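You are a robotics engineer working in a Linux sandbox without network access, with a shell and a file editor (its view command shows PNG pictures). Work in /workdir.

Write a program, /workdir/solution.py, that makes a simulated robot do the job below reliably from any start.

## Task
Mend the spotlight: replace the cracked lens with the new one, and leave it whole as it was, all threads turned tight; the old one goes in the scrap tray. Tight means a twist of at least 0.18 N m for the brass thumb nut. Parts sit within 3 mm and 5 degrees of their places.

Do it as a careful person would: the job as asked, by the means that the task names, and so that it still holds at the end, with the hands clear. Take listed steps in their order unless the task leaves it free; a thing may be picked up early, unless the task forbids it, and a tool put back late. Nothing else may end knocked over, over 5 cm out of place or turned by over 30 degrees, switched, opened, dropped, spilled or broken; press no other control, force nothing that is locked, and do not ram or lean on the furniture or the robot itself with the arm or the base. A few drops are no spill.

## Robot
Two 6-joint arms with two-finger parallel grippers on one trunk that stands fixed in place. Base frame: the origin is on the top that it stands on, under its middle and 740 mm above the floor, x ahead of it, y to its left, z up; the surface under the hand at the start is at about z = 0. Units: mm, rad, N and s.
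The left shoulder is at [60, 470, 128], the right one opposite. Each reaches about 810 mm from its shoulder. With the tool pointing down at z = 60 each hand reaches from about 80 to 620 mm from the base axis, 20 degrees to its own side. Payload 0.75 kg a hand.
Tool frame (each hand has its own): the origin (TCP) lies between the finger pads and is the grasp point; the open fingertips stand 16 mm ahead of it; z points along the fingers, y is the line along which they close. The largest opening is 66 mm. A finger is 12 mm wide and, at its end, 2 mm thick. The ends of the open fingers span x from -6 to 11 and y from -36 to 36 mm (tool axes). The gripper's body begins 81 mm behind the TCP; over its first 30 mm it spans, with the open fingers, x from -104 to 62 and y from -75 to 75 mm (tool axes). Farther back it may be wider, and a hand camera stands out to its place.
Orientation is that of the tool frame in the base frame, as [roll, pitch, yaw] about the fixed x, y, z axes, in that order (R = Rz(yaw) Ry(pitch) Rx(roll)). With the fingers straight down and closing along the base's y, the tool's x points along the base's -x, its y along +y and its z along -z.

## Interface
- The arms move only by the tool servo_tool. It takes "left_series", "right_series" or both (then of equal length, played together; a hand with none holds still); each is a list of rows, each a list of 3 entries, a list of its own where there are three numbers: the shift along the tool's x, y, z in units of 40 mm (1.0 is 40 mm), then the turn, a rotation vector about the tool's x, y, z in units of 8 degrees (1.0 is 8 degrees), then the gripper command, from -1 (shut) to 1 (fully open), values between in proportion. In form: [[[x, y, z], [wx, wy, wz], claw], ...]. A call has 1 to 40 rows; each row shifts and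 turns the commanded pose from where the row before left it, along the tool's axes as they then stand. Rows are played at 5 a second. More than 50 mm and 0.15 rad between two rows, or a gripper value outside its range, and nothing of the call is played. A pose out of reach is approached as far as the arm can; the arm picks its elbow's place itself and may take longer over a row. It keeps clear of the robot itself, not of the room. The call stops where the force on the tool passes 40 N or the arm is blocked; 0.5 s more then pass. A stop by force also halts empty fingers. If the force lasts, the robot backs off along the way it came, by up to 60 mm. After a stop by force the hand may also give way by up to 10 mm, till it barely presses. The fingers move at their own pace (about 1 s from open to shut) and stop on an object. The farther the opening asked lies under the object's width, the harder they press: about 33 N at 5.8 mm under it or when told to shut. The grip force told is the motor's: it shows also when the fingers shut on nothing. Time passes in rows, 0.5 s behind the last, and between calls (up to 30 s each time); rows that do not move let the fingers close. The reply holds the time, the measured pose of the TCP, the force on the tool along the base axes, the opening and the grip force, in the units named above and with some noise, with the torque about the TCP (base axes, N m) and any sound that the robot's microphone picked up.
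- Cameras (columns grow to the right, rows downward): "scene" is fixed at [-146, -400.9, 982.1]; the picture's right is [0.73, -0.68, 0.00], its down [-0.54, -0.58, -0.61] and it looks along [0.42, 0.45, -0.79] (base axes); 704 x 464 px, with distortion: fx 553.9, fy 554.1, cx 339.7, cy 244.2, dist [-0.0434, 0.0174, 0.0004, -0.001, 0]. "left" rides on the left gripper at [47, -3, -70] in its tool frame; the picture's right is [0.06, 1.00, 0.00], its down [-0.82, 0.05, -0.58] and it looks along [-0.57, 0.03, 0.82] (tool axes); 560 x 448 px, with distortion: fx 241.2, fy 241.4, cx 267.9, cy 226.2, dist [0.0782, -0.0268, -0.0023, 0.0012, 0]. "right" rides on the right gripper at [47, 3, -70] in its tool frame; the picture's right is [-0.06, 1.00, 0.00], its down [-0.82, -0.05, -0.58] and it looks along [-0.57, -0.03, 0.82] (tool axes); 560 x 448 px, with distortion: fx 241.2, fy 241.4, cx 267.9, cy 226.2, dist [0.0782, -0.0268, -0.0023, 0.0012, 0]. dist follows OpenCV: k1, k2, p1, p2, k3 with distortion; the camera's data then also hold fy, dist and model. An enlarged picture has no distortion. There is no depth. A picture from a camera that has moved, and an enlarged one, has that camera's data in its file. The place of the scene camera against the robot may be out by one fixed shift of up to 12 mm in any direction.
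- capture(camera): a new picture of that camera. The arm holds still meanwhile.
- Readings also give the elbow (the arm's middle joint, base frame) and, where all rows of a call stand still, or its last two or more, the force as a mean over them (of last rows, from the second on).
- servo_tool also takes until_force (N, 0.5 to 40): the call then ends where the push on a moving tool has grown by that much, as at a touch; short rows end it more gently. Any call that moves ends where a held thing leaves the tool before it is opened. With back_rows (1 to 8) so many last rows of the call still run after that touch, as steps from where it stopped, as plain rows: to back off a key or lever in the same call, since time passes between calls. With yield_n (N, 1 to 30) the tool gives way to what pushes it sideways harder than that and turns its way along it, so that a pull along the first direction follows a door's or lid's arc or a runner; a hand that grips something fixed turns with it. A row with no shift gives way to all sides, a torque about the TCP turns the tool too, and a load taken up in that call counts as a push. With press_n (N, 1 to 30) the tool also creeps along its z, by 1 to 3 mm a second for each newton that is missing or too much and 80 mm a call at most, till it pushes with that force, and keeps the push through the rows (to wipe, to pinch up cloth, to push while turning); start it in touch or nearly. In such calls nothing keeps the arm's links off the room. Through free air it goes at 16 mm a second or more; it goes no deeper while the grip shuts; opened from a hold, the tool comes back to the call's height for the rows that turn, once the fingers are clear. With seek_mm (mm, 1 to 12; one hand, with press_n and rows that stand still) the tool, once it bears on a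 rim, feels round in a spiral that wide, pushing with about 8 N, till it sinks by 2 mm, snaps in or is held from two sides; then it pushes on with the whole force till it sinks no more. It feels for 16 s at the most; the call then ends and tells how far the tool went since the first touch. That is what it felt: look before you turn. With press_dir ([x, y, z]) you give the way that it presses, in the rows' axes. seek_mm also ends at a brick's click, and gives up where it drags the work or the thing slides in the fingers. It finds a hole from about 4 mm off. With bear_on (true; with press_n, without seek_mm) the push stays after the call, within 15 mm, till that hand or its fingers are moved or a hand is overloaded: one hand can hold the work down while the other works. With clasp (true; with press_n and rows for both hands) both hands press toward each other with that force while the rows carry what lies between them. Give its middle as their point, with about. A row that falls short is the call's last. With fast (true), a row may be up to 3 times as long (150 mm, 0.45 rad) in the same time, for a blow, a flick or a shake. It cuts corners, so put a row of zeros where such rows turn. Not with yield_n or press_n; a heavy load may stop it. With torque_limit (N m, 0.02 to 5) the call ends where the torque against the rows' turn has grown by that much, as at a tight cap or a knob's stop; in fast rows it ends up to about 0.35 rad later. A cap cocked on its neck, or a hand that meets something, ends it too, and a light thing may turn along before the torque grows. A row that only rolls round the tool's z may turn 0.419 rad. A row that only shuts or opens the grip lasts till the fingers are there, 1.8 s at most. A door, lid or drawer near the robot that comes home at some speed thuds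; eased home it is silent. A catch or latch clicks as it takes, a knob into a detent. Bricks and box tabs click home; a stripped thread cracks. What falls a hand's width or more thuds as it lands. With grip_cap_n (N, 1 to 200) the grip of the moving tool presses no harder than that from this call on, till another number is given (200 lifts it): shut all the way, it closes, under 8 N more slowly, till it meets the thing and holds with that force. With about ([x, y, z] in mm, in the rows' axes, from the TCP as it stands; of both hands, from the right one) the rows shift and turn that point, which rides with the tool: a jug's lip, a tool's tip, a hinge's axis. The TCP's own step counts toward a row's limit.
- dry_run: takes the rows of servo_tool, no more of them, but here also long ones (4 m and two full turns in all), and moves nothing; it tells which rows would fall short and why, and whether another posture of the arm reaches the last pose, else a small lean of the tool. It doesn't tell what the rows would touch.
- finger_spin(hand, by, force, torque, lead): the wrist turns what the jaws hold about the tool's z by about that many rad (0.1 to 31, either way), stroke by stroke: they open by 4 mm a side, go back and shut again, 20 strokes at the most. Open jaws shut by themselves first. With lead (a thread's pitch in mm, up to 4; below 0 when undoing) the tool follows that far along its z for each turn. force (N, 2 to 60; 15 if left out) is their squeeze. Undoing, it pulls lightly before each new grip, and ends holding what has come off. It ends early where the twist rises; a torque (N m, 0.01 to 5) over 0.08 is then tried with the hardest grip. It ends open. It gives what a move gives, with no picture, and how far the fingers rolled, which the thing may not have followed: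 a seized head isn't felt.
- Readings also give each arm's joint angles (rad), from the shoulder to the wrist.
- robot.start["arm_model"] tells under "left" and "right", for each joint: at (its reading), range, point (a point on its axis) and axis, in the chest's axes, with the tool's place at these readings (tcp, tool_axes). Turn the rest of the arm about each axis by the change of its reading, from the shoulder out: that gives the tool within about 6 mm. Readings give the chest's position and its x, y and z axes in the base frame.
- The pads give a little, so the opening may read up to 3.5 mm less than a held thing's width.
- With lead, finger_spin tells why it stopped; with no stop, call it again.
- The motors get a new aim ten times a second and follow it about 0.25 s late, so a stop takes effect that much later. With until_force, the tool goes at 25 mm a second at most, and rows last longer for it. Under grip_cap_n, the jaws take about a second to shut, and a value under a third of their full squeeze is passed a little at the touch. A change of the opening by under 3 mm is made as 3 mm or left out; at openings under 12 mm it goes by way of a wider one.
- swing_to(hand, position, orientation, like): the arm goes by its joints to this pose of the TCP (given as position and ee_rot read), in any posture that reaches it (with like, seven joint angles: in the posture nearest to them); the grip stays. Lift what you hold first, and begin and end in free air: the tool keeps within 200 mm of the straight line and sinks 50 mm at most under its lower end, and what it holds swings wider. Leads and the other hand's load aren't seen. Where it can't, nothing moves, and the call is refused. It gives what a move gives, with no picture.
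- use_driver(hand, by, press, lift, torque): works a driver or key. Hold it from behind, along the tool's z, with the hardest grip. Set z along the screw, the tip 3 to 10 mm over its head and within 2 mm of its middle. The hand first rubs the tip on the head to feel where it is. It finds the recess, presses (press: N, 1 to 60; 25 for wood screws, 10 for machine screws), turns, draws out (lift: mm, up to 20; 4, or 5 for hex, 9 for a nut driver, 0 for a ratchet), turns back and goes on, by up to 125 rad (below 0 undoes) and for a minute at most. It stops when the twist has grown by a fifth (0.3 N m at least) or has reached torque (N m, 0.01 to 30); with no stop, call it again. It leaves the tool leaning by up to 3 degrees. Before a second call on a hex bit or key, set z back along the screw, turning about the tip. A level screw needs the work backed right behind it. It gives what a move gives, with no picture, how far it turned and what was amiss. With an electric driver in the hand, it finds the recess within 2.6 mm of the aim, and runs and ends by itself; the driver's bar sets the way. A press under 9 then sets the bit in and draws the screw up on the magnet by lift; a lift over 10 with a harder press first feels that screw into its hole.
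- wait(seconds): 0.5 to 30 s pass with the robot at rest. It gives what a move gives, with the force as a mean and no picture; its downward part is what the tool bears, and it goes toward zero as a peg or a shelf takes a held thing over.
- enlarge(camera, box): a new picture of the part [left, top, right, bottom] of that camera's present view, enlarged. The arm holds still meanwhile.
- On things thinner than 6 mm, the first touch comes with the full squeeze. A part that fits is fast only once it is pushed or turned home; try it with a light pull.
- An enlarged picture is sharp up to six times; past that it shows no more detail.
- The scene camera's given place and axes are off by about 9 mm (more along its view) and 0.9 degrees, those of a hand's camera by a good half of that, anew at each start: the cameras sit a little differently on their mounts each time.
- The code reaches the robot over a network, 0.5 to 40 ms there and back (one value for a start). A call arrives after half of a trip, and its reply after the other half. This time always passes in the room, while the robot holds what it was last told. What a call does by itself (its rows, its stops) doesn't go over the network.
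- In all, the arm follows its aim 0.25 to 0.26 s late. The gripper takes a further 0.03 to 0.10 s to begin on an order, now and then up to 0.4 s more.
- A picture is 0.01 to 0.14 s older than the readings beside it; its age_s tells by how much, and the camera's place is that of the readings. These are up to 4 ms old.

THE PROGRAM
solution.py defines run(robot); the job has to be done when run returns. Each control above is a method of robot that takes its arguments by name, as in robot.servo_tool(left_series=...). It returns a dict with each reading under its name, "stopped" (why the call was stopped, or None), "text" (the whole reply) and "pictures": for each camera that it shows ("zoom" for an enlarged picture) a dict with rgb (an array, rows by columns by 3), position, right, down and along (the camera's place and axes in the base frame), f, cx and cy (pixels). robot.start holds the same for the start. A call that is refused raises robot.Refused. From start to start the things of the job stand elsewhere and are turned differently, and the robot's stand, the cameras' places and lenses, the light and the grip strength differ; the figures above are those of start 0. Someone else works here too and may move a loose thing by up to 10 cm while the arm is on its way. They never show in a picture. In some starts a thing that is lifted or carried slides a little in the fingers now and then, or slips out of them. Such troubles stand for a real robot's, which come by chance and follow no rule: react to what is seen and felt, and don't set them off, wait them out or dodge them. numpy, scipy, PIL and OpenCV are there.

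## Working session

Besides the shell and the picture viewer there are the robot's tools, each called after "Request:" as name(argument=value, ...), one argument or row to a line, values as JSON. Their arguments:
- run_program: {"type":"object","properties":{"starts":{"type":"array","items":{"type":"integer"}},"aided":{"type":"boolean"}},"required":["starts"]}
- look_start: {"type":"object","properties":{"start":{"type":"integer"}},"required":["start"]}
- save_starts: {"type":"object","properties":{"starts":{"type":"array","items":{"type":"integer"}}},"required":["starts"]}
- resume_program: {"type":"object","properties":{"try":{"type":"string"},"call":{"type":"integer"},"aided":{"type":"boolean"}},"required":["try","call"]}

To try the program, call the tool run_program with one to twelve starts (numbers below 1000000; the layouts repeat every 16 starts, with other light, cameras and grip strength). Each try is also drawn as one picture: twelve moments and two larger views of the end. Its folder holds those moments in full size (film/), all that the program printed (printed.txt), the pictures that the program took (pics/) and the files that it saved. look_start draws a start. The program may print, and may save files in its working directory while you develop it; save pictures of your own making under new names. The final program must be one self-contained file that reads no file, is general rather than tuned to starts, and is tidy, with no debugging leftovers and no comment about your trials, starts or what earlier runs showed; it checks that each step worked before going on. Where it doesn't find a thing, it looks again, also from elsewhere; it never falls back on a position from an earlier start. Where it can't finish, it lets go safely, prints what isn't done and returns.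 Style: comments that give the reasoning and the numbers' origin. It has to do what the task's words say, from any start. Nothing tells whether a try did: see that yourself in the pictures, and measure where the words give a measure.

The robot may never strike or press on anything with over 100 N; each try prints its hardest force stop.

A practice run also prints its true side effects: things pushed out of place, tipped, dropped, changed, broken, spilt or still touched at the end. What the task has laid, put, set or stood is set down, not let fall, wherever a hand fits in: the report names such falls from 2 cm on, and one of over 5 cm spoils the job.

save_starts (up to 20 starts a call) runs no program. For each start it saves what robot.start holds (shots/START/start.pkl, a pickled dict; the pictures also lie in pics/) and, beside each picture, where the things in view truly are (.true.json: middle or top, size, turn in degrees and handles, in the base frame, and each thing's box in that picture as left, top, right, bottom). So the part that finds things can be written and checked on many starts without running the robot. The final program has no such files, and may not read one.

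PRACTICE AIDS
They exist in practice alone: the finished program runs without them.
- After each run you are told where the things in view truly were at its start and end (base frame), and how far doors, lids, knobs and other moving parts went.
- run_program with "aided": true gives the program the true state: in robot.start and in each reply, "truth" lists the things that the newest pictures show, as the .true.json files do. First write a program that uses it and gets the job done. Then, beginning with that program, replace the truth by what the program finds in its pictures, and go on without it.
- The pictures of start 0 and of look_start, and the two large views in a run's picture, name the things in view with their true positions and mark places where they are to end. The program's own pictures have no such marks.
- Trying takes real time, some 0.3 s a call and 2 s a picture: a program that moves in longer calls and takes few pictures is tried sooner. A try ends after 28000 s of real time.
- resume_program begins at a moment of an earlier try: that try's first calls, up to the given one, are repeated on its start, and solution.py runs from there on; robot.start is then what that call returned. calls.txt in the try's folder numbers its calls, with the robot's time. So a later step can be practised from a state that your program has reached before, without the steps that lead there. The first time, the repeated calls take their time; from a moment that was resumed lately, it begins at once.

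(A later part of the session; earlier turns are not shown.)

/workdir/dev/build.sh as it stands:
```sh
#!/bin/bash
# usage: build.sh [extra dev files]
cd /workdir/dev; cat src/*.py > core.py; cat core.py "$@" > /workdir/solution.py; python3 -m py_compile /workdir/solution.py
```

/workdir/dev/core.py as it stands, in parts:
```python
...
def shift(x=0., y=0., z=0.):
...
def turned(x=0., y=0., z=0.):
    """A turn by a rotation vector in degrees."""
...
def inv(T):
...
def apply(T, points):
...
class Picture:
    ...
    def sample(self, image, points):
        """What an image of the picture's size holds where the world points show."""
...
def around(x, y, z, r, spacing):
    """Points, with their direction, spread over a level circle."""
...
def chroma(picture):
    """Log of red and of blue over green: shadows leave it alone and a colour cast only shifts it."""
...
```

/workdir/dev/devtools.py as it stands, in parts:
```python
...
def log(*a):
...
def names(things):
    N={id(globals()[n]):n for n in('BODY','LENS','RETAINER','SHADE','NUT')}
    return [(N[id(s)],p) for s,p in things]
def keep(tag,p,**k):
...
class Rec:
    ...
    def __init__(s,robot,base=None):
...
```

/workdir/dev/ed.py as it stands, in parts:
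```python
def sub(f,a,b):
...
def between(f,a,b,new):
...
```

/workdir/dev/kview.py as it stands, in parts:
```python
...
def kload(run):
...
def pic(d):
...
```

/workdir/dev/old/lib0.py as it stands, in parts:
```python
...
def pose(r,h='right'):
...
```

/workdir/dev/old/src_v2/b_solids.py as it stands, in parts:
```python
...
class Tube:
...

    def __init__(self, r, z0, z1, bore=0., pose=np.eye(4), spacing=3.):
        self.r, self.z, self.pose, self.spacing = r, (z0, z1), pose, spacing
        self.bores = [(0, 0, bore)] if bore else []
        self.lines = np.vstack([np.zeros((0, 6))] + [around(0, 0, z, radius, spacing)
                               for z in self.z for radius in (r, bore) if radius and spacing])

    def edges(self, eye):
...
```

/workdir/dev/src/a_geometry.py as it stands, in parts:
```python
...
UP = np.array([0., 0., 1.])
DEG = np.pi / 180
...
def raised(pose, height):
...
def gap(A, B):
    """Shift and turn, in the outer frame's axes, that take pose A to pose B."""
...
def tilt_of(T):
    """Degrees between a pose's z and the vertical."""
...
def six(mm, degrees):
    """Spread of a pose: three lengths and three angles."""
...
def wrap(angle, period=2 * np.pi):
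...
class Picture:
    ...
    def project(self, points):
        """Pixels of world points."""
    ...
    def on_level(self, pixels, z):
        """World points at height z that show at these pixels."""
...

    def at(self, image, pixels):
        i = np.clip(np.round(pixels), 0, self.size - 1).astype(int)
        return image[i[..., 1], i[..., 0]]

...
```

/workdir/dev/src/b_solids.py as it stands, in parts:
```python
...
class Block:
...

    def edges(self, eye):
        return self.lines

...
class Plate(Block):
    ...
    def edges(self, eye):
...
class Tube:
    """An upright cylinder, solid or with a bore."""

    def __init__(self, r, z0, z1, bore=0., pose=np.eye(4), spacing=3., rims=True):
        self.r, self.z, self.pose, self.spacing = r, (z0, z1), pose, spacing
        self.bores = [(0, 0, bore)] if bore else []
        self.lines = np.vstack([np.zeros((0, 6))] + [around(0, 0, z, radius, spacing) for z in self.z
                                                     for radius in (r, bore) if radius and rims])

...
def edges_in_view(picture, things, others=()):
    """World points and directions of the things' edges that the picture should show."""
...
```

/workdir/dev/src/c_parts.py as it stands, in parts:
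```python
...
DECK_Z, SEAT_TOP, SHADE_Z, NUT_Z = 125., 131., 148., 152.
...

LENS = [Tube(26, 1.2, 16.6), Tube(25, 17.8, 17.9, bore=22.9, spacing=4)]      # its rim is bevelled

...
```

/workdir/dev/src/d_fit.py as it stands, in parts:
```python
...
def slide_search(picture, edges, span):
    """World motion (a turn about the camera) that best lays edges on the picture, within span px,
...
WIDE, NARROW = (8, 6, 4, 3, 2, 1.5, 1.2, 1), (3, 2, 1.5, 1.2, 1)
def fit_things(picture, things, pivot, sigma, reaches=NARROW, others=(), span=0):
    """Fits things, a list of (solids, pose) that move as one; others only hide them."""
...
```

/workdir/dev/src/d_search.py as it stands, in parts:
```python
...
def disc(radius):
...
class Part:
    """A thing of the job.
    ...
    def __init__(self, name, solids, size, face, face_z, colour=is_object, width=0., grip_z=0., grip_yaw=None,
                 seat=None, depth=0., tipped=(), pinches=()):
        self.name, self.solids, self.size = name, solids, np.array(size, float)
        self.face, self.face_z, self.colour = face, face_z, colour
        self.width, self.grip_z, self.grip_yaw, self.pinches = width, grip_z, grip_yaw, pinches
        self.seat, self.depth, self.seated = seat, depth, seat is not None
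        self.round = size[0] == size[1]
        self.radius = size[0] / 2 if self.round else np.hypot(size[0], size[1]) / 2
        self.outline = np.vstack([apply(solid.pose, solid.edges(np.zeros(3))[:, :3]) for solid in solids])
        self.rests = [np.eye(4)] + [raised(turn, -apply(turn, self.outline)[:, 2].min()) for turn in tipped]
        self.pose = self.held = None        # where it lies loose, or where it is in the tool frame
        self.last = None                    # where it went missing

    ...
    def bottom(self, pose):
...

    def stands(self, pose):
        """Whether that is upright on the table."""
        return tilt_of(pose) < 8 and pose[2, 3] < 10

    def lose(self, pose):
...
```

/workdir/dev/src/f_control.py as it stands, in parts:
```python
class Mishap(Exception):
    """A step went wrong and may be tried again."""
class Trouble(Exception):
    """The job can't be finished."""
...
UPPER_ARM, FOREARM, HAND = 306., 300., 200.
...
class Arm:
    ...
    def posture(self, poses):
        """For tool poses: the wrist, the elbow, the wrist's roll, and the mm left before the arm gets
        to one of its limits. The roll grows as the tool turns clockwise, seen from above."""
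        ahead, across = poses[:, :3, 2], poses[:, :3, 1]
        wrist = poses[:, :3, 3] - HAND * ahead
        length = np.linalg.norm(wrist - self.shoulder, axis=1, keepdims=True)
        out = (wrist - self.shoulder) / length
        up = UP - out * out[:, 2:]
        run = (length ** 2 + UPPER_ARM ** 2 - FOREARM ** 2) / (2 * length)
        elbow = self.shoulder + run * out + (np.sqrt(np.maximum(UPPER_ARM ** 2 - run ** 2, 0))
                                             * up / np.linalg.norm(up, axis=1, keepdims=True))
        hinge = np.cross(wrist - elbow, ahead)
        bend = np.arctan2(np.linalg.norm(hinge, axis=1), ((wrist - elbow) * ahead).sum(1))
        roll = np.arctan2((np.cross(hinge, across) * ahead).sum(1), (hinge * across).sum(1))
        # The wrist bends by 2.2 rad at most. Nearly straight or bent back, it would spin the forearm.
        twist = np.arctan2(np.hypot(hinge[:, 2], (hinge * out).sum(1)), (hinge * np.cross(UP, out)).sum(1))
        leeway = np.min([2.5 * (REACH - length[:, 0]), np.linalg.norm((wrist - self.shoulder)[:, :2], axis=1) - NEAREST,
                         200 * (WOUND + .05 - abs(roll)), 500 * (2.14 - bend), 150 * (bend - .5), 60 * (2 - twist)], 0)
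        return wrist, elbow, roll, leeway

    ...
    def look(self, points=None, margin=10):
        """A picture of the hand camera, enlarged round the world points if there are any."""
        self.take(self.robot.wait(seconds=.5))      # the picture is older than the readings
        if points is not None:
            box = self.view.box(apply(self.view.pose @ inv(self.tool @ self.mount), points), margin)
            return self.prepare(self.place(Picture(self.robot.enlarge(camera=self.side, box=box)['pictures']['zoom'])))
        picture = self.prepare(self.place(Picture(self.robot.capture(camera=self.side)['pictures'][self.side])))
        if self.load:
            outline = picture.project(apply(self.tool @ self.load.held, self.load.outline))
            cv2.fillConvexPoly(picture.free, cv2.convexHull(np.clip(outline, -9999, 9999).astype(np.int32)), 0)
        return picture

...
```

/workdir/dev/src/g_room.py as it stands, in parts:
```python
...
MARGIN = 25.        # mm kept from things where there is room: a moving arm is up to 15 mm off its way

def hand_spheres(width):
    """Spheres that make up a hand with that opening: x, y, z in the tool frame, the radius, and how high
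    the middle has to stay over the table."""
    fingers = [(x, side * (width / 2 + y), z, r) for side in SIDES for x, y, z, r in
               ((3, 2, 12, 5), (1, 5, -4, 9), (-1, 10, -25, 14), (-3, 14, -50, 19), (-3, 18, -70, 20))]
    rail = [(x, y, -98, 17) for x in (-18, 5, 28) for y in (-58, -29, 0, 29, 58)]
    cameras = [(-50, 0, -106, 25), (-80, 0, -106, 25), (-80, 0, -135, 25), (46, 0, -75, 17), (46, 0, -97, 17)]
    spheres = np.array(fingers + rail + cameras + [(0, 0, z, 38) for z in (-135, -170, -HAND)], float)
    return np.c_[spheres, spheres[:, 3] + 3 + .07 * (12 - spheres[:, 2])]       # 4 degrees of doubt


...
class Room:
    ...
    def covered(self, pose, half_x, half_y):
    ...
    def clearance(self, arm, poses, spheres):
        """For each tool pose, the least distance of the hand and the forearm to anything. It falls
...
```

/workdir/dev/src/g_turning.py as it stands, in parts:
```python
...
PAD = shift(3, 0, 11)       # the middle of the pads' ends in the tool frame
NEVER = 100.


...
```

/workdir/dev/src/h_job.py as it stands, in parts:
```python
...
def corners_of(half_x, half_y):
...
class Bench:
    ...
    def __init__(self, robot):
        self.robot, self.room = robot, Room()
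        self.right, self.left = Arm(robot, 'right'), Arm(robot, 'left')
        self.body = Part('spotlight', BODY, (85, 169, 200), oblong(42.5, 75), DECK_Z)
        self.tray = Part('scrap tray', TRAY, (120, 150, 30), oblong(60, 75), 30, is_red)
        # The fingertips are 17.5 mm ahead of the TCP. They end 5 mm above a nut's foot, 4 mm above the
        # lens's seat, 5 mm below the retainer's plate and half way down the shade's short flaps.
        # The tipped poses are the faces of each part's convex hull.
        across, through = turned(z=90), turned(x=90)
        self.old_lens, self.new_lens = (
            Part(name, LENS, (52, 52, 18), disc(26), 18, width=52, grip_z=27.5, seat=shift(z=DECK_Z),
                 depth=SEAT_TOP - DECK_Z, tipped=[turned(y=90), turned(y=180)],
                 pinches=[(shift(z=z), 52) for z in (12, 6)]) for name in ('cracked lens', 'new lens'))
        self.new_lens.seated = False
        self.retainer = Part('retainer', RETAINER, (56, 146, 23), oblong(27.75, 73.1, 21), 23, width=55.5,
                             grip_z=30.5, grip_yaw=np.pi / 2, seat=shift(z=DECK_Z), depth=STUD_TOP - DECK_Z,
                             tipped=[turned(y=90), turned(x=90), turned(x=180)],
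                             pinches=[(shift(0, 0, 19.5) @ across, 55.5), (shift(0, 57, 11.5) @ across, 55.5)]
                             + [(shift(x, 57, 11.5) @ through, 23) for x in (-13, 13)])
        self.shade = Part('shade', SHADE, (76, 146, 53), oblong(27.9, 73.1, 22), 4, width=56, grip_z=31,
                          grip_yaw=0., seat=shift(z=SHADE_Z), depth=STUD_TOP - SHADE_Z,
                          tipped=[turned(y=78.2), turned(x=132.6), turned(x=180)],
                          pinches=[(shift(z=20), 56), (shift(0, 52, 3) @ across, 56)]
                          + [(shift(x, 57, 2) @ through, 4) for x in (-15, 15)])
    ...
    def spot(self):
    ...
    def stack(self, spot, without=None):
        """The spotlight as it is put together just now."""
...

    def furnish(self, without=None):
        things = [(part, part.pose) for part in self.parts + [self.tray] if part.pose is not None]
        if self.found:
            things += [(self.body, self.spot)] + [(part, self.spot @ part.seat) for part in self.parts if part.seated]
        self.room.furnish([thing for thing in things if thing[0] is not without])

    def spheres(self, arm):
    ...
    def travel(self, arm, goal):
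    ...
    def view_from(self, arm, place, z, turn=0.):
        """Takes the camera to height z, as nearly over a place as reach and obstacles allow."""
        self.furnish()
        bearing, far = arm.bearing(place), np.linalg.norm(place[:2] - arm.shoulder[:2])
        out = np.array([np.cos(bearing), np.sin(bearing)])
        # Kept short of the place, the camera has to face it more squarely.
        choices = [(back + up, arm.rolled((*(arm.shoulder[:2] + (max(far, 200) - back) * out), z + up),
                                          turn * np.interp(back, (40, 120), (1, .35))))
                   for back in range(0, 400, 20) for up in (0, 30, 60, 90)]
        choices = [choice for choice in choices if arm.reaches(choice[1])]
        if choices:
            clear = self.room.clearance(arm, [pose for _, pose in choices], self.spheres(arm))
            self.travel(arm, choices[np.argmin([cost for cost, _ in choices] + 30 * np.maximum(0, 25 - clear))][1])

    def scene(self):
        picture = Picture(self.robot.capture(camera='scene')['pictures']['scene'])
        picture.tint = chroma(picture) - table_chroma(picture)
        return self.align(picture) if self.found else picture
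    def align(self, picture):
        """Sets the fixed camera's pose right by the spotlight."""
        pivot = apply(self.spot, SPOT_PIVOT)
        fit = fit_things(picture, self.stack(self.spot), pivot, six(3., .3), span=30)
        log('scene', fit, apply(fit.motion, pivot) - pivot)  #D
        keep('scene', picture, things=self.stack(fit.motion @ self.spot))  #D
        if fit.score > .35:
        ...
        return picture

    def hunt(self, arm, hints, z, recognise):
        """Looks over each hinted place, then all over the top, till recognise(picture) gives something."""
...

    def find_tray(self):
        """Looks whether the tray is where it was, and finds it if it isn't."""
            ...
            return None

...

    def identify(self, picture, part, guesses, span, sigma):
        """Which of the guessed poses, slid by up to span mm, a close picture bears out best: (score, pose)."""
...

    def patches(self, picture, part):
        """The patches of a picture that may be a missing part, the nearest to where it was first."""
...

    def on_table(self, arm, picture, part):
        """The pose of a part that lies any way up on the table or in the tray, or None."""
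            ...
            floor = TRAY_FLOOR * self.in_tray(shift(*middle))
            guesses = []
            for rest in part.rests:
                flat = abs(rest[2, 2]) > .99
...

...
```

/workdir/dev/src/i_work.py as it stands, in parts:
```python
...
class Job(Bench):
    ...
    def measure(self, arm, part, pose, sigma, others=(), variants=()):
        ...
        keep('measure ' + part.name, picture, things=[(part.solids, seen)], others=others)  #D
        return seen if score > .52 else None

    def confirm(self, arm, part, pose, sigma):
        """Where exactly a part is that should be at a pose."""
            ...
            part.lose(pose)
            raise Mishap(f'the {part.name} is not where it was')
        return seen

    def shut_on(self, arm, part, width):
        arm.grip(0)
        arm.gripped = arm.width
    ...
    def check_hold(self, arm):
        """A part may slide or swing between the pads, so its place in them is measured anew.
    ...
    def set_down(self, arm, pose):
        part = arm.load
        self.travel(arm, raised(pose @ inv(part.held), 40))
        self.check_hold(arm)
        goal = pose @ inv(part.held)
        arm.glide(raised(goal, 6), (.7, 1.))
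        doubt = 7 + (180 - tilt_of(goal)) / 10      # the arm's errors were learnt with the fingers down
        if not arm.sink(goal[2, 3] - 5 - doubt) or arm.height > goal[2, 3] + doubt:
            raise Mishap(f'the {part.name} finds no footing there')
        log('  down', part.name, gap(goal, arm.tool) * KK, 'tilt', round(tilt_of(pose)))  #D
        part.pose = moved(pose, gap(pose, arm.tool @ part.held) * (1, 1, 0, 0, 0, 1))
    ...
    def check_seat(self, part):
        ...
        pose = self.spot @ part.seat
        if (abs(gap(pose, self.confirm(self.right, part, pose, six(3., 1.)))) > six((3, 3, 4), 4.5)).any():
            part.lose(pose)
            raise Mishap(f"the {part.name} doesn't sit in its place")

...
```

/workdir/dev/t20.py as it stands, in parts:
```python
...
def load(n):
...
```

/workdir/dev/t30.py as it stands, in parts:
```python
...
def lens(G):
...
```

View /workdir/pics/a.png

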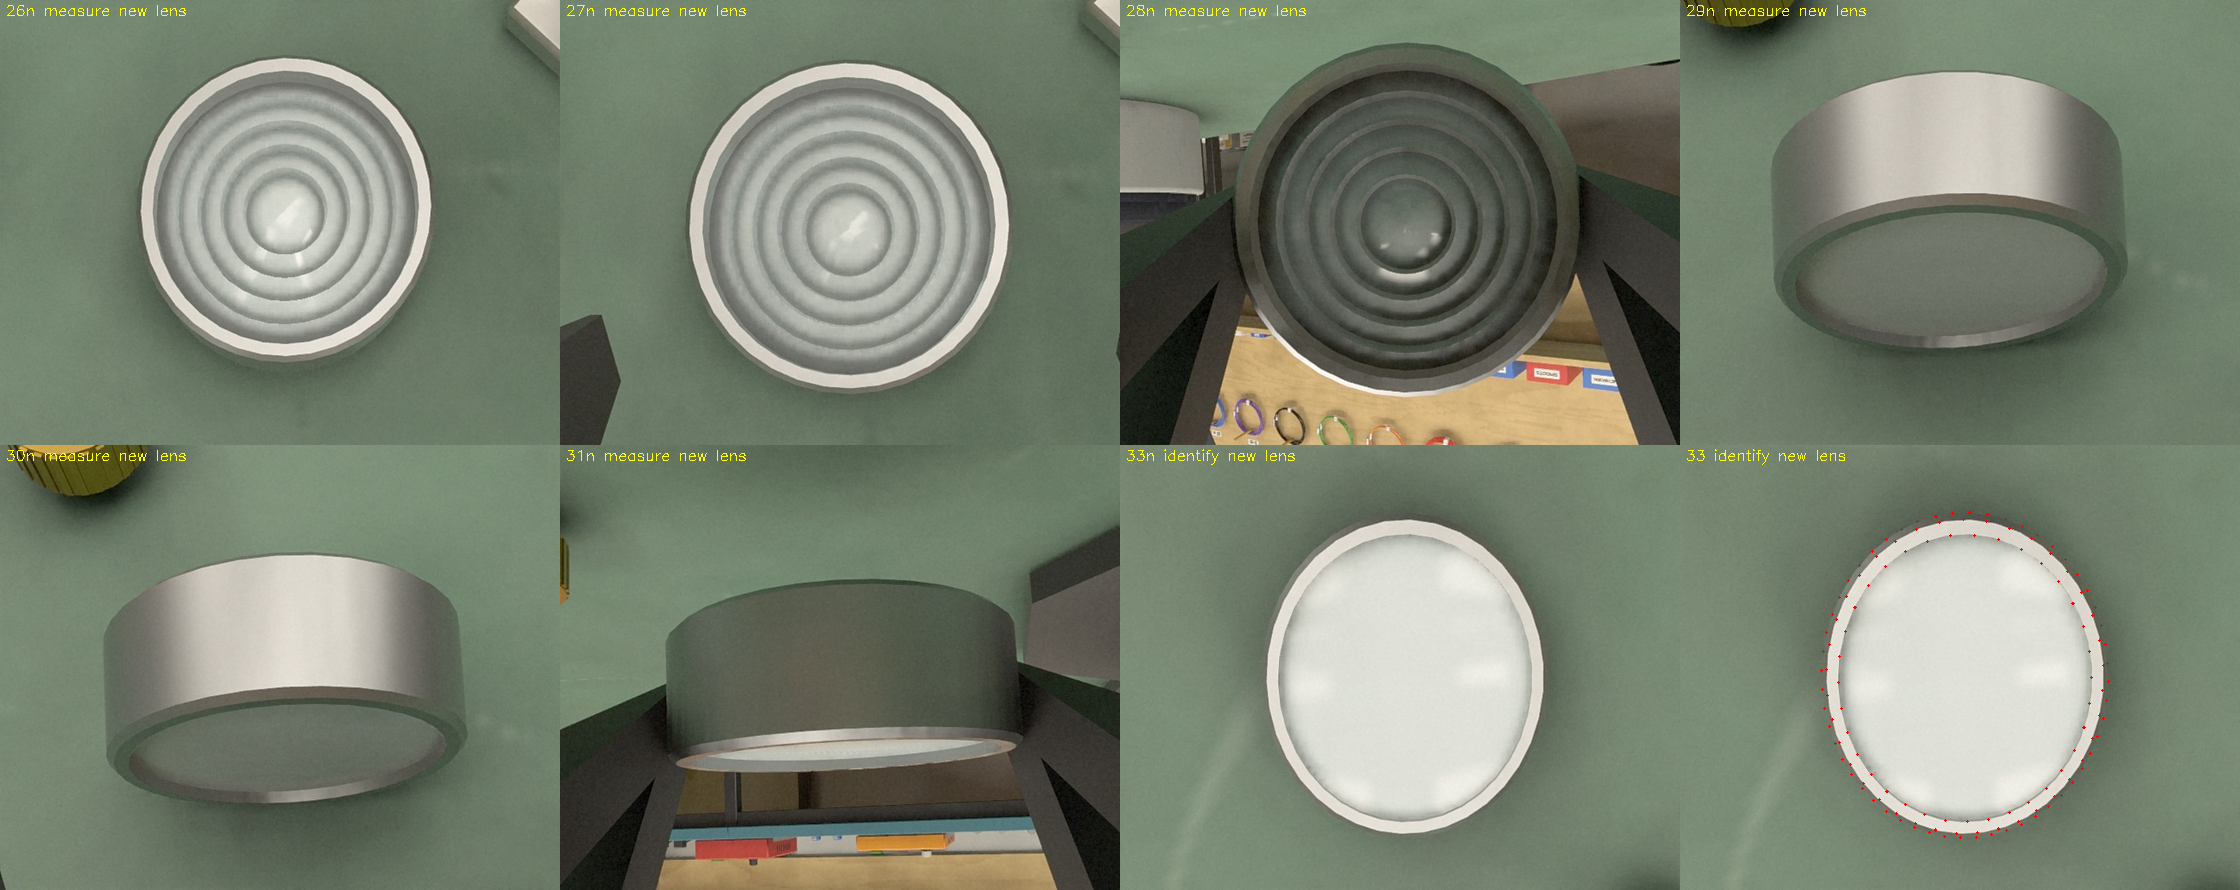

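```bash
cd /workdir/dev; cat > t40.py <<'E'
from kview import *
import os
FLIP=shift(z=18)@turned(y=180)
def feats(p,pose):
    eye=apply(inv(pose),p.pose[:3,3])-(0,0,9)
    face=pose if eye[2]>0 else pose@FLIP
    ang=np.degrees(np.arcsin(abs(eye[2])/np.linalg.norm(eye)))
    out=[]
    for z in (14,15,16):
        pts=[apply(face,around(0,0,z,r,.7)[:,:3]) for r in np.arange(5,18,.25)]
        prof=np.array([np.median(np.log(p.sample(p.smooth,q).mean(1)+3)) for q in pts])
        out.append(np.std(prof-ndimage.gaussian_filter1d(prof,4,mode='nearest')))
    ch=chroma(p)
    glass=np.median(p.sample(ch,apply(face,np.vstack([around(0,0,15,r,2) for r in (6,9,12,15,18)])[:,:3])),0)
    rim=np.median(p.sample(ch,apply(face,around(0,0,18,24,2)[:,:3])),0)
    return [ang,*np.array(out)*100,*(glass-rim)]
R={}
for run in sorted(os.listdir('/workdir/runs')):
    if run[:3] not in('025','026','027'):continue
    for i,d in enumerate(kload(run)):
        if 'lens' in d['tag'] and d['tag'].startswith(('measure','identify')):
            f=feats(pic(d),d['things'][0][1])
            if run[:3]=='027':print(i,np.array(f))
            else:R.setdefault(d['tag'].split()[1],[]).append(f+[int(run.split('t')[-1]),i])
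for k,r in R.items():
    r=np.array(r);print(k,len(r));print(np.percentile(r[:,:6],(0,2,10,50,90,98,100),axis=0));print(r[np.argsort(r[:,2])[:4]]);print(r[np.argsort(r[:,5])[[0,1,-2,-1]]])
E
python3 t40.py
```

```text
26 [75.18 11.4  11.73 11.05 -0.07 -0.  ]
27 [81.08 11.14 11.63 11.72 -0.07 -0.  ]
28 [88.37 12.83 12.8  12.82 -0.09  0.09]
29 [26.04  0.25  0.3   0.29  0.14  0.11]
30 [20.97  0.34  0.34  0.31  0.11  0.1 ]
31 [11.4   3.37  2.15  1.66 -0.12  0.11]
33 [84.37  0.07  0.07  0.09 -0.04  0.01]
new 74
[[48.37  0.18  0.12  0.12 -0.08 -0.01]
 [54.63  0.25  0.28  0.23 -0.08 -0.01]
 [59.9   4.63  7.21  8.12 -0.07 -0.01]
 [65.14  7.95  9.72 10.22 -0.07 -0.  ]
 [74.17 10.26 11.08 11.61 -0.07  0.  ]
 [76.67 11.62 12.13 12.48 -0.    0.01]
 [77.82 12.12 12.93 13.52  0.01  0.01]]
[[67.35  0.18  0.12  0.12  0.01  0.01 27.   17.  ]
 [70.81  0.18  0.18  0.16 -0.01 -0.   32.   17.  ]
 [64.47  0.33  0.41  0.32  0.    0.   34.   25.  ]
 [48.37  2.56  4.88  5.   -0.07 -0.01 37.   25.  ]]
[[60.82  5.57  7.31  8.69 -0.07 -0.01 43.   35.  ]
 [59.68  5.44  8.25  9.75 -0.07 -0.01 31.   35.  ]
 [61.64  8.2   9.94 10.34 -0.07  0.01 28.   18.  ]
 [65.81  9.9  11.09 11.48 -0.07  0.01 22.   17.  ]]
cracked 39
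[[58.67  5.22 10.07 12.33  0.17 -0.48]
 [58.84  5.64 10.07 12.44  0.17 -0.47]
 [59.33  6.29 10.87 13.04  0.17 -0.47]
 [64.23  8.64 12.23 14.45  0.18 -0.45]
 [67.56 10.37 13.41 15.65  0.18 -0.44]
 [69.4  10.58 13.61 15.86  0.19 -0.43]
 [69.61 10.66 13.61 15.9   0.19 -0.43]]
[[59.65  5.77 10.07 12.47  0.18 -0.47 19.   23.  ]
 [59.34  5.22 10.07 12.33  0.19 -0.48 35.   21.  ]
 [63.95  6.47 10.73 13.43  0.18 -0.46 19.   20.  ]
 [59.3   6.95 10.84 12.84  0.17 -0.45 34.   22.  ]]
[[59.34  5.22 10.07 12.33  0.19 -0.48 35.   21.  ]
 [59.65  5.77 10.07 12.47  0.18 -0.47 19.   23.  ]
 [62.6   6.97 11.12 13.28  0.17 -0.43 20.   21.  ]
 [68.19  9.93 13.04 15.2   0.17 -0.43 20.   20.  ]]
```

```bash
cd /workdir/dev; ls /workdir/runs | grep -e 'start27' -e start32 -e start34 -e start37; python3 kview.py 025_start27 4 17 18 026_start32:17 026_start32:18 026_start34:25 026_start34:26 026_start37:25 026_start35:21; grep -h 'new lens\|MISHAP' /workdir/runs/025_start27/log.txt /workdir/runs/026_start32/log.txt | grep -v pic | cut -c1-170 | head -30
```

```text
025_start27
026_start32
026_start34
026_start37
027_start37
[  44   61.9] survey new lens 0.84 [286.  80.]
[  44   61.9] STEP bring the new lens within reach
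[  44   61.9]   grip right new lens clear -2 roll -0.65 lean [11.59  3.11 -0.  ]
[  87  122.9]   grip left new lens clear 12 roll -2.35 lean [ 0. -0.  0.]
[  90  130.1]   recognise new lens 0.99 fit(0.75 n231) [288.7   81.43  -0.58]
[  94  134.9]   measure new lens 0.03 7 [13.7   6.06  5.5   3.77 -5.44 -1.77]
[  94  134.9] MISHAP the new lens is not where it was
[ 101  141.1]   grip right new lens clear -2 roll -0.13 lean [11.59 -3.11  0.  ]
[ 103  143.3]   grip left new lens clear 18 roll -2.34 lean [ 0. -0.  0.]
[ 106  145.8]   recognise new lens 0.8 fit(0.74 n152) [350.94 141.03   0.14]
[ 106  145.8] MISHAP the new lens is not where it was
[ 115  153.6]   grip left new lens clear 28 roll -0.06 lean [ 0. -0.  0.]
[ 118  160.4]   recognise new lens 1.0 fit(0.76 n230) [351.44 141.76  -0.91]
[ 122  165.3]   measure new lens 0.79 3 [ 0.11 -0.75 -0.41  0.07  0.12  0.  ]
[ 126  169.9]   shut new lens 50.1 [351.88 141.37  25.94]
[ 127  171.5]   place for new lens [145.  25.   0.] -1.34 clear 32
[ 130  177.0]   measure new lens 0.88 3 [-0.16  0.03 -0.98  0.03 -0.12  0.  ]
[ 135  182.3]   down new lens [145.18  22.85   0.34] 0.2
[ 318  486.6] STEP put the new lens in its place
[ 318  486.6]   grip right new lens clear 30 roll 0.09 lean [ 0. -0.  0.]
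[ 319  487.7]   grip right new lens clear 30 roll 0.09 lean [ 0. -0.  0.]
[ 322  493.7]   recognise new lens 0.99 fit(0.78 n230) [144.88  24.63  -0.41]
[ 326  498.6]   measure new lens 0.82 3 [ 0.4   0.24 -0.1  -0.29  0.08  0.  ]
[ 330  503.0]   shut new lens 50.3 [144.88  25.61  26.72]
[ 334  511.4]   measure new lens 0.85 3 [ 0.3  -0.   -0.53 -0.05 -0.13  0.  ]
[ 340  515.6]   poke new lens 0 [-1.28  0.66 -1.64 -0.12  0.14  0.41]
[ 348  521.6]   ended new lens [-0.58  0.89 -0.54 -1.13  0.72  0.38] [4.1 7.5 9.5]
[ 353  525.6]   measure new lens 0.88 3 [ 0.62 -0.21  0.43 -0.04  0.37  0.  ]
[  43   56.8] survey new lens 0.99 [318. 160.]
[  43   56.8] STEP bring the new lens within reach
```

View /workdir/pics/a.png

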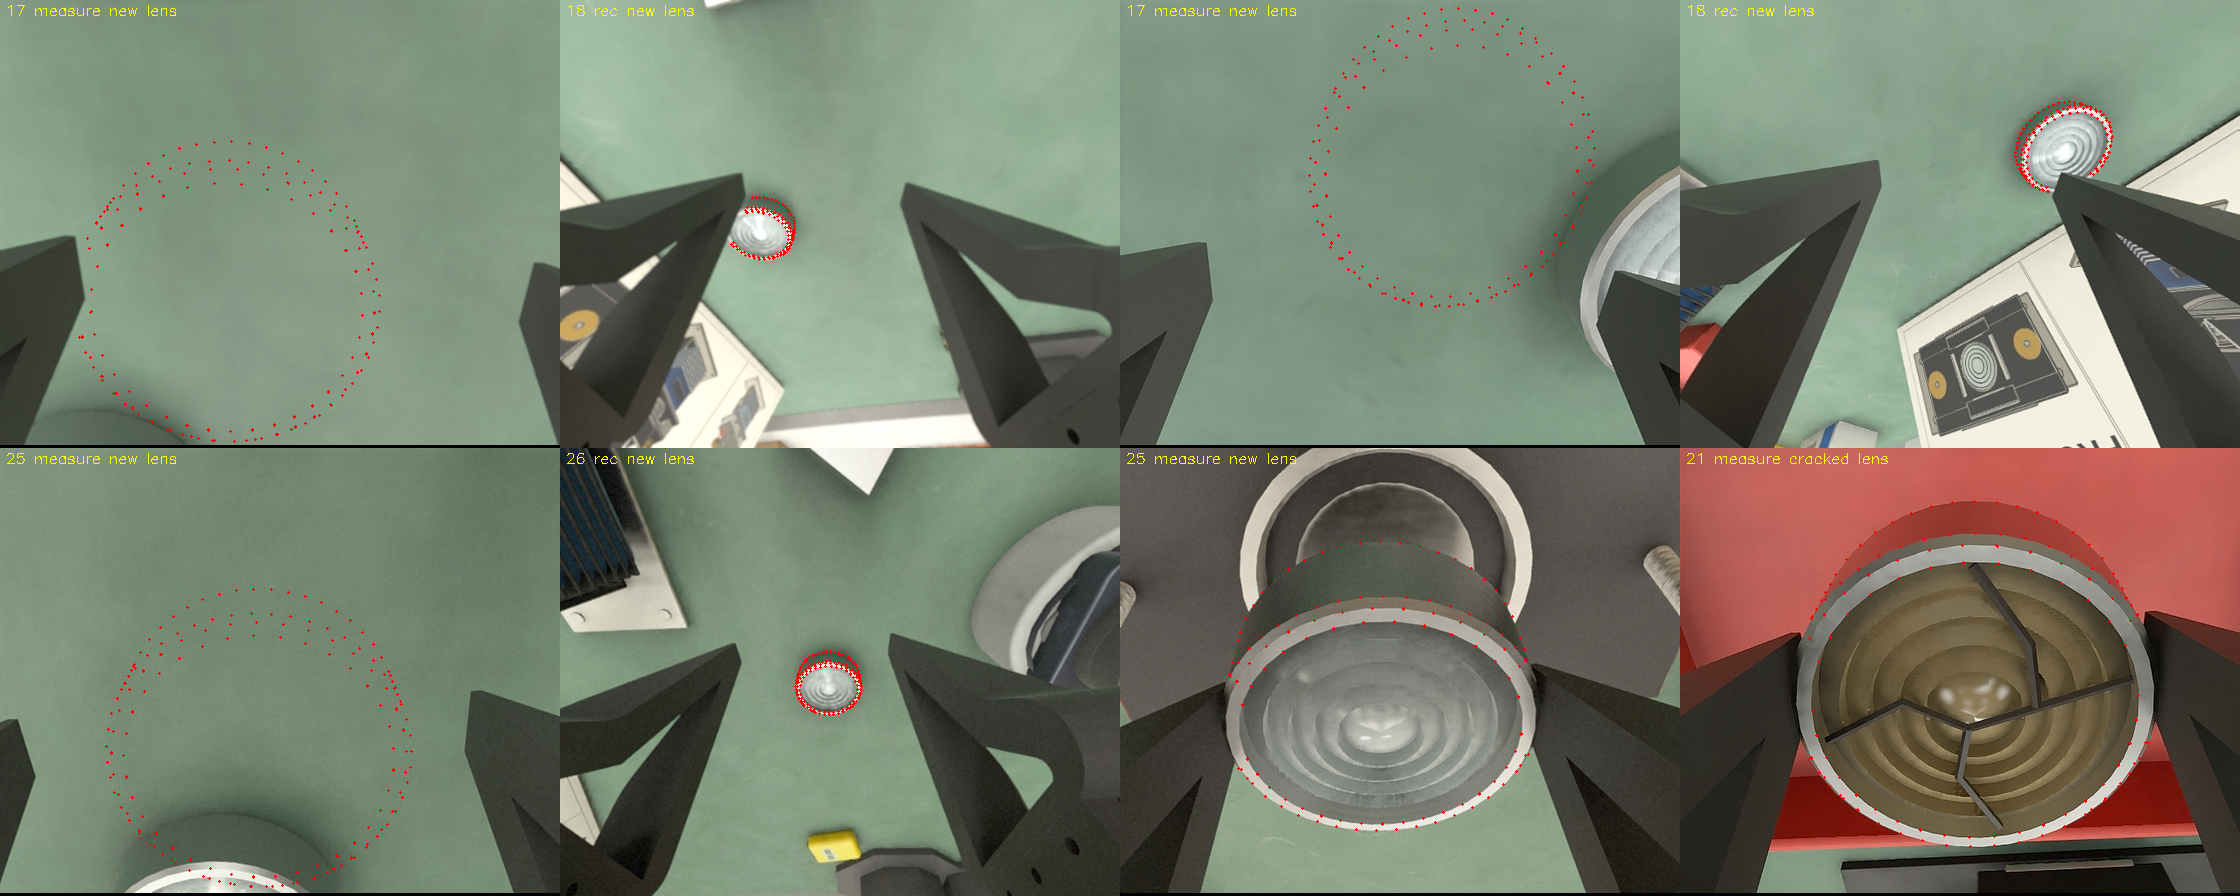

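```bash
cd /workdir/dev; cp -r src old/src_v3; cat > e2.py <<'E'
from ed import *
sub('c_parts.py',"LENS = [Tube(26, 1.2, 16.6), Tube(25, 17.8, 17.9, bore=22.9, spacing=4)]      # its rim is bevelled",
"LENS = [Tube(26, 1.2, 16.6)] + [Tube(25, z, z + .1, bore=22.9, spacing=4) for z in (0, 17.8)]     # with bevelled rims")
between('c_parts.py',"NUT = [","\nTRAY =","NUT = [Tube(13, 6, 16.9, spacing=2.5), Tube(7.6, 0, 6), Tube(3.33, -.05, 16.95, spacing=2)]     # head, foot, bore\n")
between('b_solids.py',"    def __init__(self, r, z0, z1, bore=0., pose=np.eye(4), spacing=3., rims=True):","    def edges(self, eye):\n        distance",
'''    def __init__(self, r, z0, z1, bore=0., pose=np.eye(4), spacing=3.):
        self.r, self.z, self.pose, self.spacing = r, (z0, z1), pose, spacing
        self.bores = [(0, 0, bore)] if bore else []
        self.lines = np.vstack([around(0, 0, z, radius, spacing) for z in self.z for radius in (r, bore) if radius])

''')
sub('a_geometry.py',"""    def at(self, image, pixels):""",'''    def hide(self, points):
        """Leaves out of account what lies within the outline of these world points."""
        cv2.fillConvexPoly(self.free, cv2.convexHull(np.clip(self.project(points), -9999, 9999).astype(np.int32)), 0)
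        self.slopes = None

    def at(self, image, pixels):''')
sub('f_control.py',"""            outline = picture.project(apply(self.tool @ self.load.held, self.load.outline))
            cv2.fillConvexPoly(picture.free, cv2.convexHull(np.clip(outline, -9999, 9999).astype(np.int32)), 0)
""","""            picture.hide(apply(self.tool @ self.load.held, self.load.outline))
""")
between('f_control.py',"        up = UP - out * out[:, 2:]","        hinge = np.cross","""        up = UP - out * out[:, 2:]
        up /= np.linalg.norm(up, axis=1, keepdims=True) + 1e-9
        run = (length ** 2 + UPPER_ARM ** 2 - FOREARM ** 2) / (2 * length)
        elbow = self.shoulder + run * out + np.sqrt(np.maximum(UPPER_ARM ** 2 - run ** 2, 0)) * up
""")
between('h_job.py',"        self.old_lens, self.new_lens = (","        self.retainer =","""        self.old_lens, self.new_lens = (
            Part(name, LENS, (52, 52, 18), disc(26), 18, width=52, grip_z=27.5, seat=shift(z=DECK_Z),
                 depth=SEAT_TOP - DECK_Z, tipped=[turned(y=turn) for turn in turns],
                 pinches=[(shift(z=z), 52) for z in (12, 6)])
            for name, turns in (('cracked lens', [90]), ('new lens', [90, 180])))      # scrap may lie on its back
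        self.new_lens.seated = False
""")
sub('h_job.py',"""    def furnish(self, without=None):
        things = [(part, part.pose) for part in self.parts + [self.tray] if part.pose is not None]
        if self.found:
            things += [(self.body, self.spot)] + [(part, self.spot @ part.seat) for part in self.parts if part.seated]
        self.room.furnish([thing for thing in things if thing[0] is not without])
""","""    def known(self):
        \"\"\"Each thing whose place is known, with its pose.\"\"\"
        things = [(part, part.pose) for part in self.parts + [self.tray] if part.pose is not None]
        if self.found:
            things += [(self.body, self.spot)] + [(part, self.spot @ part.seat) for part in self.parts if part.seated]
        return things

    def furnish(self, without=None):
        self.room.furnish([(part, pose) for part, pose in self.known() if part is not without])
""")
sub('h_job.py',"""        choices = [choice for choice in choices if arm.reaches(choice[1])]
        if choices:
            clear = self.room.clearance(arm, [pose for _, pose in choices], self.spheres(arm))
            self.travel(arm, choices[np.argmin([cost for cost, _ in choices] + 30 * np.maximum(0, 25 - clear))][1])
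""","""        clear = self.room.clearance(arm, [pose for _, pose in choices], self.spheres(arm))
        costs = [cost + NEVER * 100 * (not arm.reaches(pose)) for cost, pose in choices]
        best = np.argmin(costs + 30 * np.maximum(0, MARGIN - clear))
        if clear[best] > 5 and arm.reaches(choices[best][1]):
            self.travel(arm, choices[best][1])
""")
sub('h_job.py','''"""Sets the fixed camera's pose right by the spotlight."""''','''"""Sets a camera's pose right by the spotlight."""''')
between('h_job.py',"    def identify(self","    def patches(self",'''    def judge(self, picture, part, pose):
        """A lens has the same outline both ways up, but only its top has rings, and the cracked one is brown.
        Gives a part's pose, turned over if need be, or None if what is seen is the other lens."""
        eye, over = apply(inv(pose), picture.pose[:3, 3]) - 9 * UP, shift(z=18) @ turned(y=180)
        if part.solids is not LENS or abs(eye[2]) < .5 * np.linalg.norm(eye):
            return pose
        face = pose if eye[2] > 0 else pose @ over

        def colour(z, r):
            return np.log(np.median(picture.sample(picture.smooth, apply(face, around(0, 0, z, r, .7)[:, :3])), 0) + 3)

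        # The rings make the brightness ripple by 10 %; the brown glass has 35 % less blue than the rim.
        glass = np.array([colour(16, r) for r in np.arange(5, 18, .25)])
        ripple = np.std(glass[:, 1] - ndimage.gaussian_filter1d(glass[:, 1], 4, mode='nearest'))
        _, green, blue = glass.mean(0) - colour(18, 24)
        log('  judge', round(ripple, 3), round(blue - green, 2))  #D
        if (blue - green < -.22) != (part is self.old_lens):
            return None
        return pose if part is self.old_lens else face if ripple > .015 else face @ over

    def identify(self, picture, part, guesses, span, sigma):
        """The pose of a part that a close picture shows within span mm of one of the guesses, or None."""
        others = [(other.solids, pose) for other, pose in self.known()]
        for other, pose in self.known():
            if other.solids is part.solids:
                picture.hide(apply(pose, other.outline))
        eye, slid = picture.pose[:3, 3], []
        for guess in guesses:
            centre = part.centre(guess)
            motion, votes = slide_search(picture, edges_in_view(picture, [(part.solids, guess)], others),
                                         int(span * picture.f[0] / np.linalg.norm(centre - eye)))
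            way = picture.on_level(picture.project(apply(motion, centre)), centre[2])[0] - centre
            slid.append((votes, shift(*way) @ guess))
        found = []
        info = []  #D
        for _, guess in sorted(slid, key=lambda pair: -pair[0])[:14]:
            seen = guess
            for reaches in (WIDE, WIDE[2:]):
                fit = fit_things(picture, [(part.solids, seen)], part.centre(seen), sigma, reaches, others)
                seen = fit.motion @ seen
            # A wrong way up may match as well, but then it floats or is sunk into what it lies on.
            off = np.r_[part.bottom(seen) - part.bottom(guess), np.linalg.norm(gap(guess, seen)[3:5])]
            found.append((fit.score * min(1, fit.count / 50) - .01 * ((off / sigma[2:4]) ** 2).sum(), seen))
            info.append((round(float(found[-1][0]), 2), fit.count, round(tilt_of(guess)), np.round(off * (1, 57.3), 1).tolist()))  #D
        score, seen = max(found, key=lambda pair: pair[0])
        log('  identify', part.name, len(guesses), sorted(info)[::-1][:4], part.centre(seen), round(tilt_of(seen)))  #D
        keep('identify ' + part.name, picture, things=[(part.solids, seen)], others=others, guesses=guesses, span=span, sigma=sigma)  #D
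        return self.judge(picture, part, seen) if score > .5 else None

''')
between('h_job.py',"            guesses = []\n            for rest in part.rests:",None,'''            guesses = [shift(*(picture.on_level(pixel, part.centre(pose)[2])[0] - part.centre(pose))) @ pose
                       for pose in raised(part.lies(), floor)]
            close = arm.look(middle + (1.3 * part.radius + 12) * np.r_[np.eye(3), -np.eye(3)], 5)
            seen = self.identify(close, part, guesses, .4 * part.radius + 6, six((4, 4, 2), (2, 2, 6)))
            if seen is not None:
                return seen
        return None

    def on_spotlight(self, part):
        """The pose of a part that lies in its seat, has caught above it or lies beside it, or None."""
        arm = self.right
        for turn in (0., 1.4):
            self.view_from(arm, self.spot[:3, 3], 255, turn)
            picture = self.align(arm.look(apply(self.spot, corners_of(55, 90) + [[DECK_Z * UP], [190 * UP]]).reshape(-1, 3)))
            # The rings and straight edges that belong there must not be taken for the part's.
            for edge in edges_in_view(picture, self.stack(self.spot)):
                picture.hide(edge[:3] + np.outer((-2.5, 2.5), edge[3:]))
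            picture.free = cv2.erode(picture.free, np.ones((5, 5)))
            if part.round:
                guesses = [raised(part.seat, part.depth)] + list(raised(part.lies(), max(part.seat[2, 3], SEAT_TOP)))
                guesses += list(raised(part.rests, DECK_Z))
            else:
                guesses = [raised(part.seat, share * part.depth) @ turned(x=tilt, z=yaw) for yaw in range(-24, 25, 8)
                           for share, tilt in ((0, 0), (1, 0), (.5, -12), (.5, 12))]
            seen = self.identify(picture, part, self.spot @ guesses, 75 if part.round else 30, six(6., 6.))
            if seen is not None:
                return seen
        return None

    def search(self, part):
        """Finds a part that has gone missing."""
        last = part.last
        if last is not None and last[2, 3] > 100 and np.linalg.norm((last - self.spot)[:2, 3]) < 150:
            part.pose = self.on_spotlight(part)
        if part.pose is None:
            hints = [] if last is None else [last[:2, 3]]
            hints += [patch.mean(0)[:2] for patch in self.patches(self.scene(), part)]
            arms = [arm for arm in (self.right, self.left) if arm.sightings]
            for arm in sorted(arms, key=lambda arm: hints and np.linalg.norm(hints[0] - arm.shoulder[:2])):
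                part.pose = self.hunt(arm, hints, 210, lambda picture: self.on_table(arm, picture, part))
                if part.pose is not None:
                    break
            else:
                raise Trouble(f'the {part.name} is nowhere to be seen')
        if not part.round and last is not None:     # most likely it has the same end forward
            part.pose = min((part.pose @ turned(z=turn) for turn in (0, 180)),
                            key=lambda pose: np.linalg.norm(gap(last, pose)[3:]))
        if self.sits(part, part.pose, 9 if part in self.nuts else 4):      # a nut may rest on top of the thread
            part.pose, part.seated = None, True
''')
sub('h_job.py',"    def find_tray(self):",'''    def sits(self, part, pose, high):
        """Whether a pose is that of the part's seat, or up to so many mm above it."""
        off = gap(self.spot @ part.seat, pose)
        return (np.hypot(*off[:2]) < 3 and -4 < off[2] < high and tilt_of(pose) < 5
                and (part.round or abs(wrap(off[5], np.pi)) < 5 * DEG))

    def find_tray(self):''')
sub('d_search.py',"    def stands(self, pose):",'''    def lies(self):
        """All the ways in which it can lie, turned in steps that an edge fit can bridge."""
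        yaws = np.arange(0, 360, 15 if self.round else 10)
        return np.array([turned(z=yaw) @ rest for rest in self.rests
                         for yaw in (yaws if abs(rest[2, 2]) < .99 else [0] if self.round else yaws[yaws < 180])])

    def stands(self, pose):''')
sub('d_search.py',"self.rests = [np.eye(4)] + [raised(turn, -apply(turn, self.outline)[:, 2].min()) for turn in tipped]","self.rests = np.array([np.eye(4)] + [raised(turn, -self.bottom(turn)) for turn in tipped])")
sub('i_work.py',"        return seen if score > .52 else None","        return self.judge(picture, part, seen) if score > .52 else None")
sub('i_work.py',"""            raise Mishap(f'the {part.name} is not where it was')
""","""            raise Mishap(f'the {part.name} is not where it was')
        if seen[:3, 2] @ pose[:3, 2] < 0:
            part.pose, part.seated = seen, False
            raise Mishap(f'the {part.name} lies the other way up')
""")
sub('i_work.py',"""        self.travel(arm, raised(pose @ inv(part.held), 40))
        self.check_hold(arm)
        goal = pose @ inv(part.held)
""","""        self.travel(arm, raised(pose @ inv(part.held), 40))
        self.check_hold(arm)
        goal = pose @ inv(part.held)
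        if np.linalg.norm(gap(arm.tool, goal)[3:]) > 12 * DEG:      # the room for that hasn't been checked
            raise Mishap(f'the {part.name} has swung round in the fingers')
""")
sub('i_work.py',"""            raise Mishap(f'the {part.name} finds no footing there')
""","""            self.room.heights[self.room.covered(pose, 15, 15)] = 30     # so that another place is tried
            raise Mishap(f'the {part.name} finds no footing there')
""")
sub('i_work.py',"""        if (abs(gap(pose, self.confirm(self.right, part, pose, six(3., 1.)))) > six((3, 3, 4), 4.5)).any():
            part.lose(pose)
""","""        seen = self.confirm(self.right, part, pose, six(3., 1.))
        if not self.sits(part, seen, 4):
            part.lose(seen)
""")
sub('g_turning.py',"NEVER = 100.\n","")
sub('g_room.py',"\n\ndef hand_spheres","NEVER = 100.        # the cost of what can't be done\n\n\ndef hand_spheres")
E
python3 e2.py && sed -n 1,10p src/g_room.py && sed -n 1,10p src/g_turning.py && ./build.sh devtools.py
```

```text
# ---------------------------------------------------------------- free space

MARGIN = 25.        # mm kept from things where there is room: a moving arm is up to 15 mm off its way
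NEVER = 100.        # the cost of what can't be done


def hand_spheres(width):
    """Spheres that make up a hand with that opening: x, y, z in the tool frame, the radius, and how high


# ---------------------------------------------------------------- turning a fallen part upright

PAD = shift(3, 0, 11)       # the middle of the pads' ends in the tool frame


def opening_for(width):
    return min(OPEN, width + 20)
```

```bash
cd /workdir/dev; sed -i "s/('BODY','LENS','RETAINER','SHADE','NUT')/('BODY','LENS','RETAINER','SHADE','NUT','TRAY')/" devtools.py; ./build.sh devtools.py; python3 -m pyflakes core.py 2>&1 | grep -v "undefined name '\(log\|keep\|KK\|state\|Rec\|savemap\|checkpoint\)'" | head
```

```text
python3.13: No module named pyflakes
```

Request:
run_program(
  starts=[48,36],
)

```text
start 48: the program ran to its end; ended at 880 s after 552 calls; force stops 0; side effects: none; picture: runs/028_start48/film.png
truly, at the start (base frame, mm): new lens middle [325.0, 163.0, 9.0], turned 29.0 degrees; lens retainer middle [240.0, -80.0, 137.0], turned -90.0 degrees; light shade middle [240.0, -80.0, 174.0], turned -90.0 degrees; brass thumb nut middle [240.0, -20.0, 160.0], turned -90.0 degrees; brass thumb nut middle [240.0, -140.0, 160.0], turned -90.0 degrees; cracked lens middle [240.0, -80.0, 134.0], turned -90.0 degrees; scrap tray top [318.0, -257.0, 4.0], turned -119.0 degrees; scrap tray middle [318.0, -257.0, 15.0], turned -119.0 degrees; stopwatch middle [110.0, 340.0, 9.0], turned -78.0 degrees; leaflet middle [523.0, 193.0, 133.0], turned -87.0 degrees
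truly, at the end (base frame, mm): new lens middle [240.0, -80.0, 134.0], turned 44.0 degrees; lens retainer middle [239.0, -80.0, 137.0], turned -90.0 degrees; light shade middle [239.0, -80.0, 174.0], turned -90.0 degrees; brass thumb nut middle [240.0, -20.0, 161.0], turned 162.0 degrees; brass thumb nut middle [240.0, -140.0, 161.0], turned 126.0 degrees; cracked lens middle [319.0, -258.0, 13.0], turned -90.0 degrees; scrap tray top [318.0, -257.0, 4.0], turned -119.0 degrees; scrap tray middle [318.0, -257.0, 15.0], turned -119.0 degrees; stopwatch middle [110.0, 340.0, 9.0], turned -78.0 degrees; leaflet middle [523.0, 193.0, 133.0], turned -87.0 degrees
The spotlight is mended.

start 36: the program ran to its end; ended at 790 s after 493 calls; force stops 0; side effects: none; picture: runs/028_start36/film.png
truly, at the start (base frame, mm): new lens middle [168.0, 29.0, 9.0], turned 120.0 degrees; lens retainer middle [290.0, -80.0, 137.0], turned -90.0 degrees; light shade middle [290.0, -80.0, 174.0], turned -90.0 degrees; brass thumb nut middle [290.0, -20.0, 160.0], turned -90.0 degrees; brass thumb nut middle [290.0, -140.0, 160.0], turned -90.0 degrees; cracked lens middle [290.0, -80.0, 134.0], turned -90.0 degrees; scrap tray top [386.0, -383.0, 4.0], turned -103.0 degrees; scrap tray middle [386.0, -383.0, 15.0], turned -103.0 degrees; leaflet middle [497.0, 292.0, 133.0], turned -110.0 degrees; stopwatch middle [160.0, 340.0, 9.0], turned -78.0 degrees
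truly, at the end (base frame, mm): new lens middle [290.0, -81.0, 134.0], turned -14.0 degrees; lens retainer middle [290.0, -81.0, 137.0], turned -89.0 degrees; light shade middle [290.0, -80.0, 174.0], turned -90.0 degrees; brass thumb nut middle [290.0, -20.0, 161.0], turned 103.0 degrees; brass thumb nut middle [290.0, -140.0, 161.0], turned 77.0 degrees; cracked lens middle [385.0, -384.0, 13.0], turned -74.0 degrees; scrap tray top [386.0, -383.0, 4.0], turned -103.0 degrees; scrap tray middle [386.0, -383.0, 15.0], turned -103.0 degrees; leaflet middle [497.0, 292.0, 133.0], turned -110.0 degrees; stopwatch middle [160.0, 340.0, 9.0], turned -78.0 degrees
The spotlight is mended.
```

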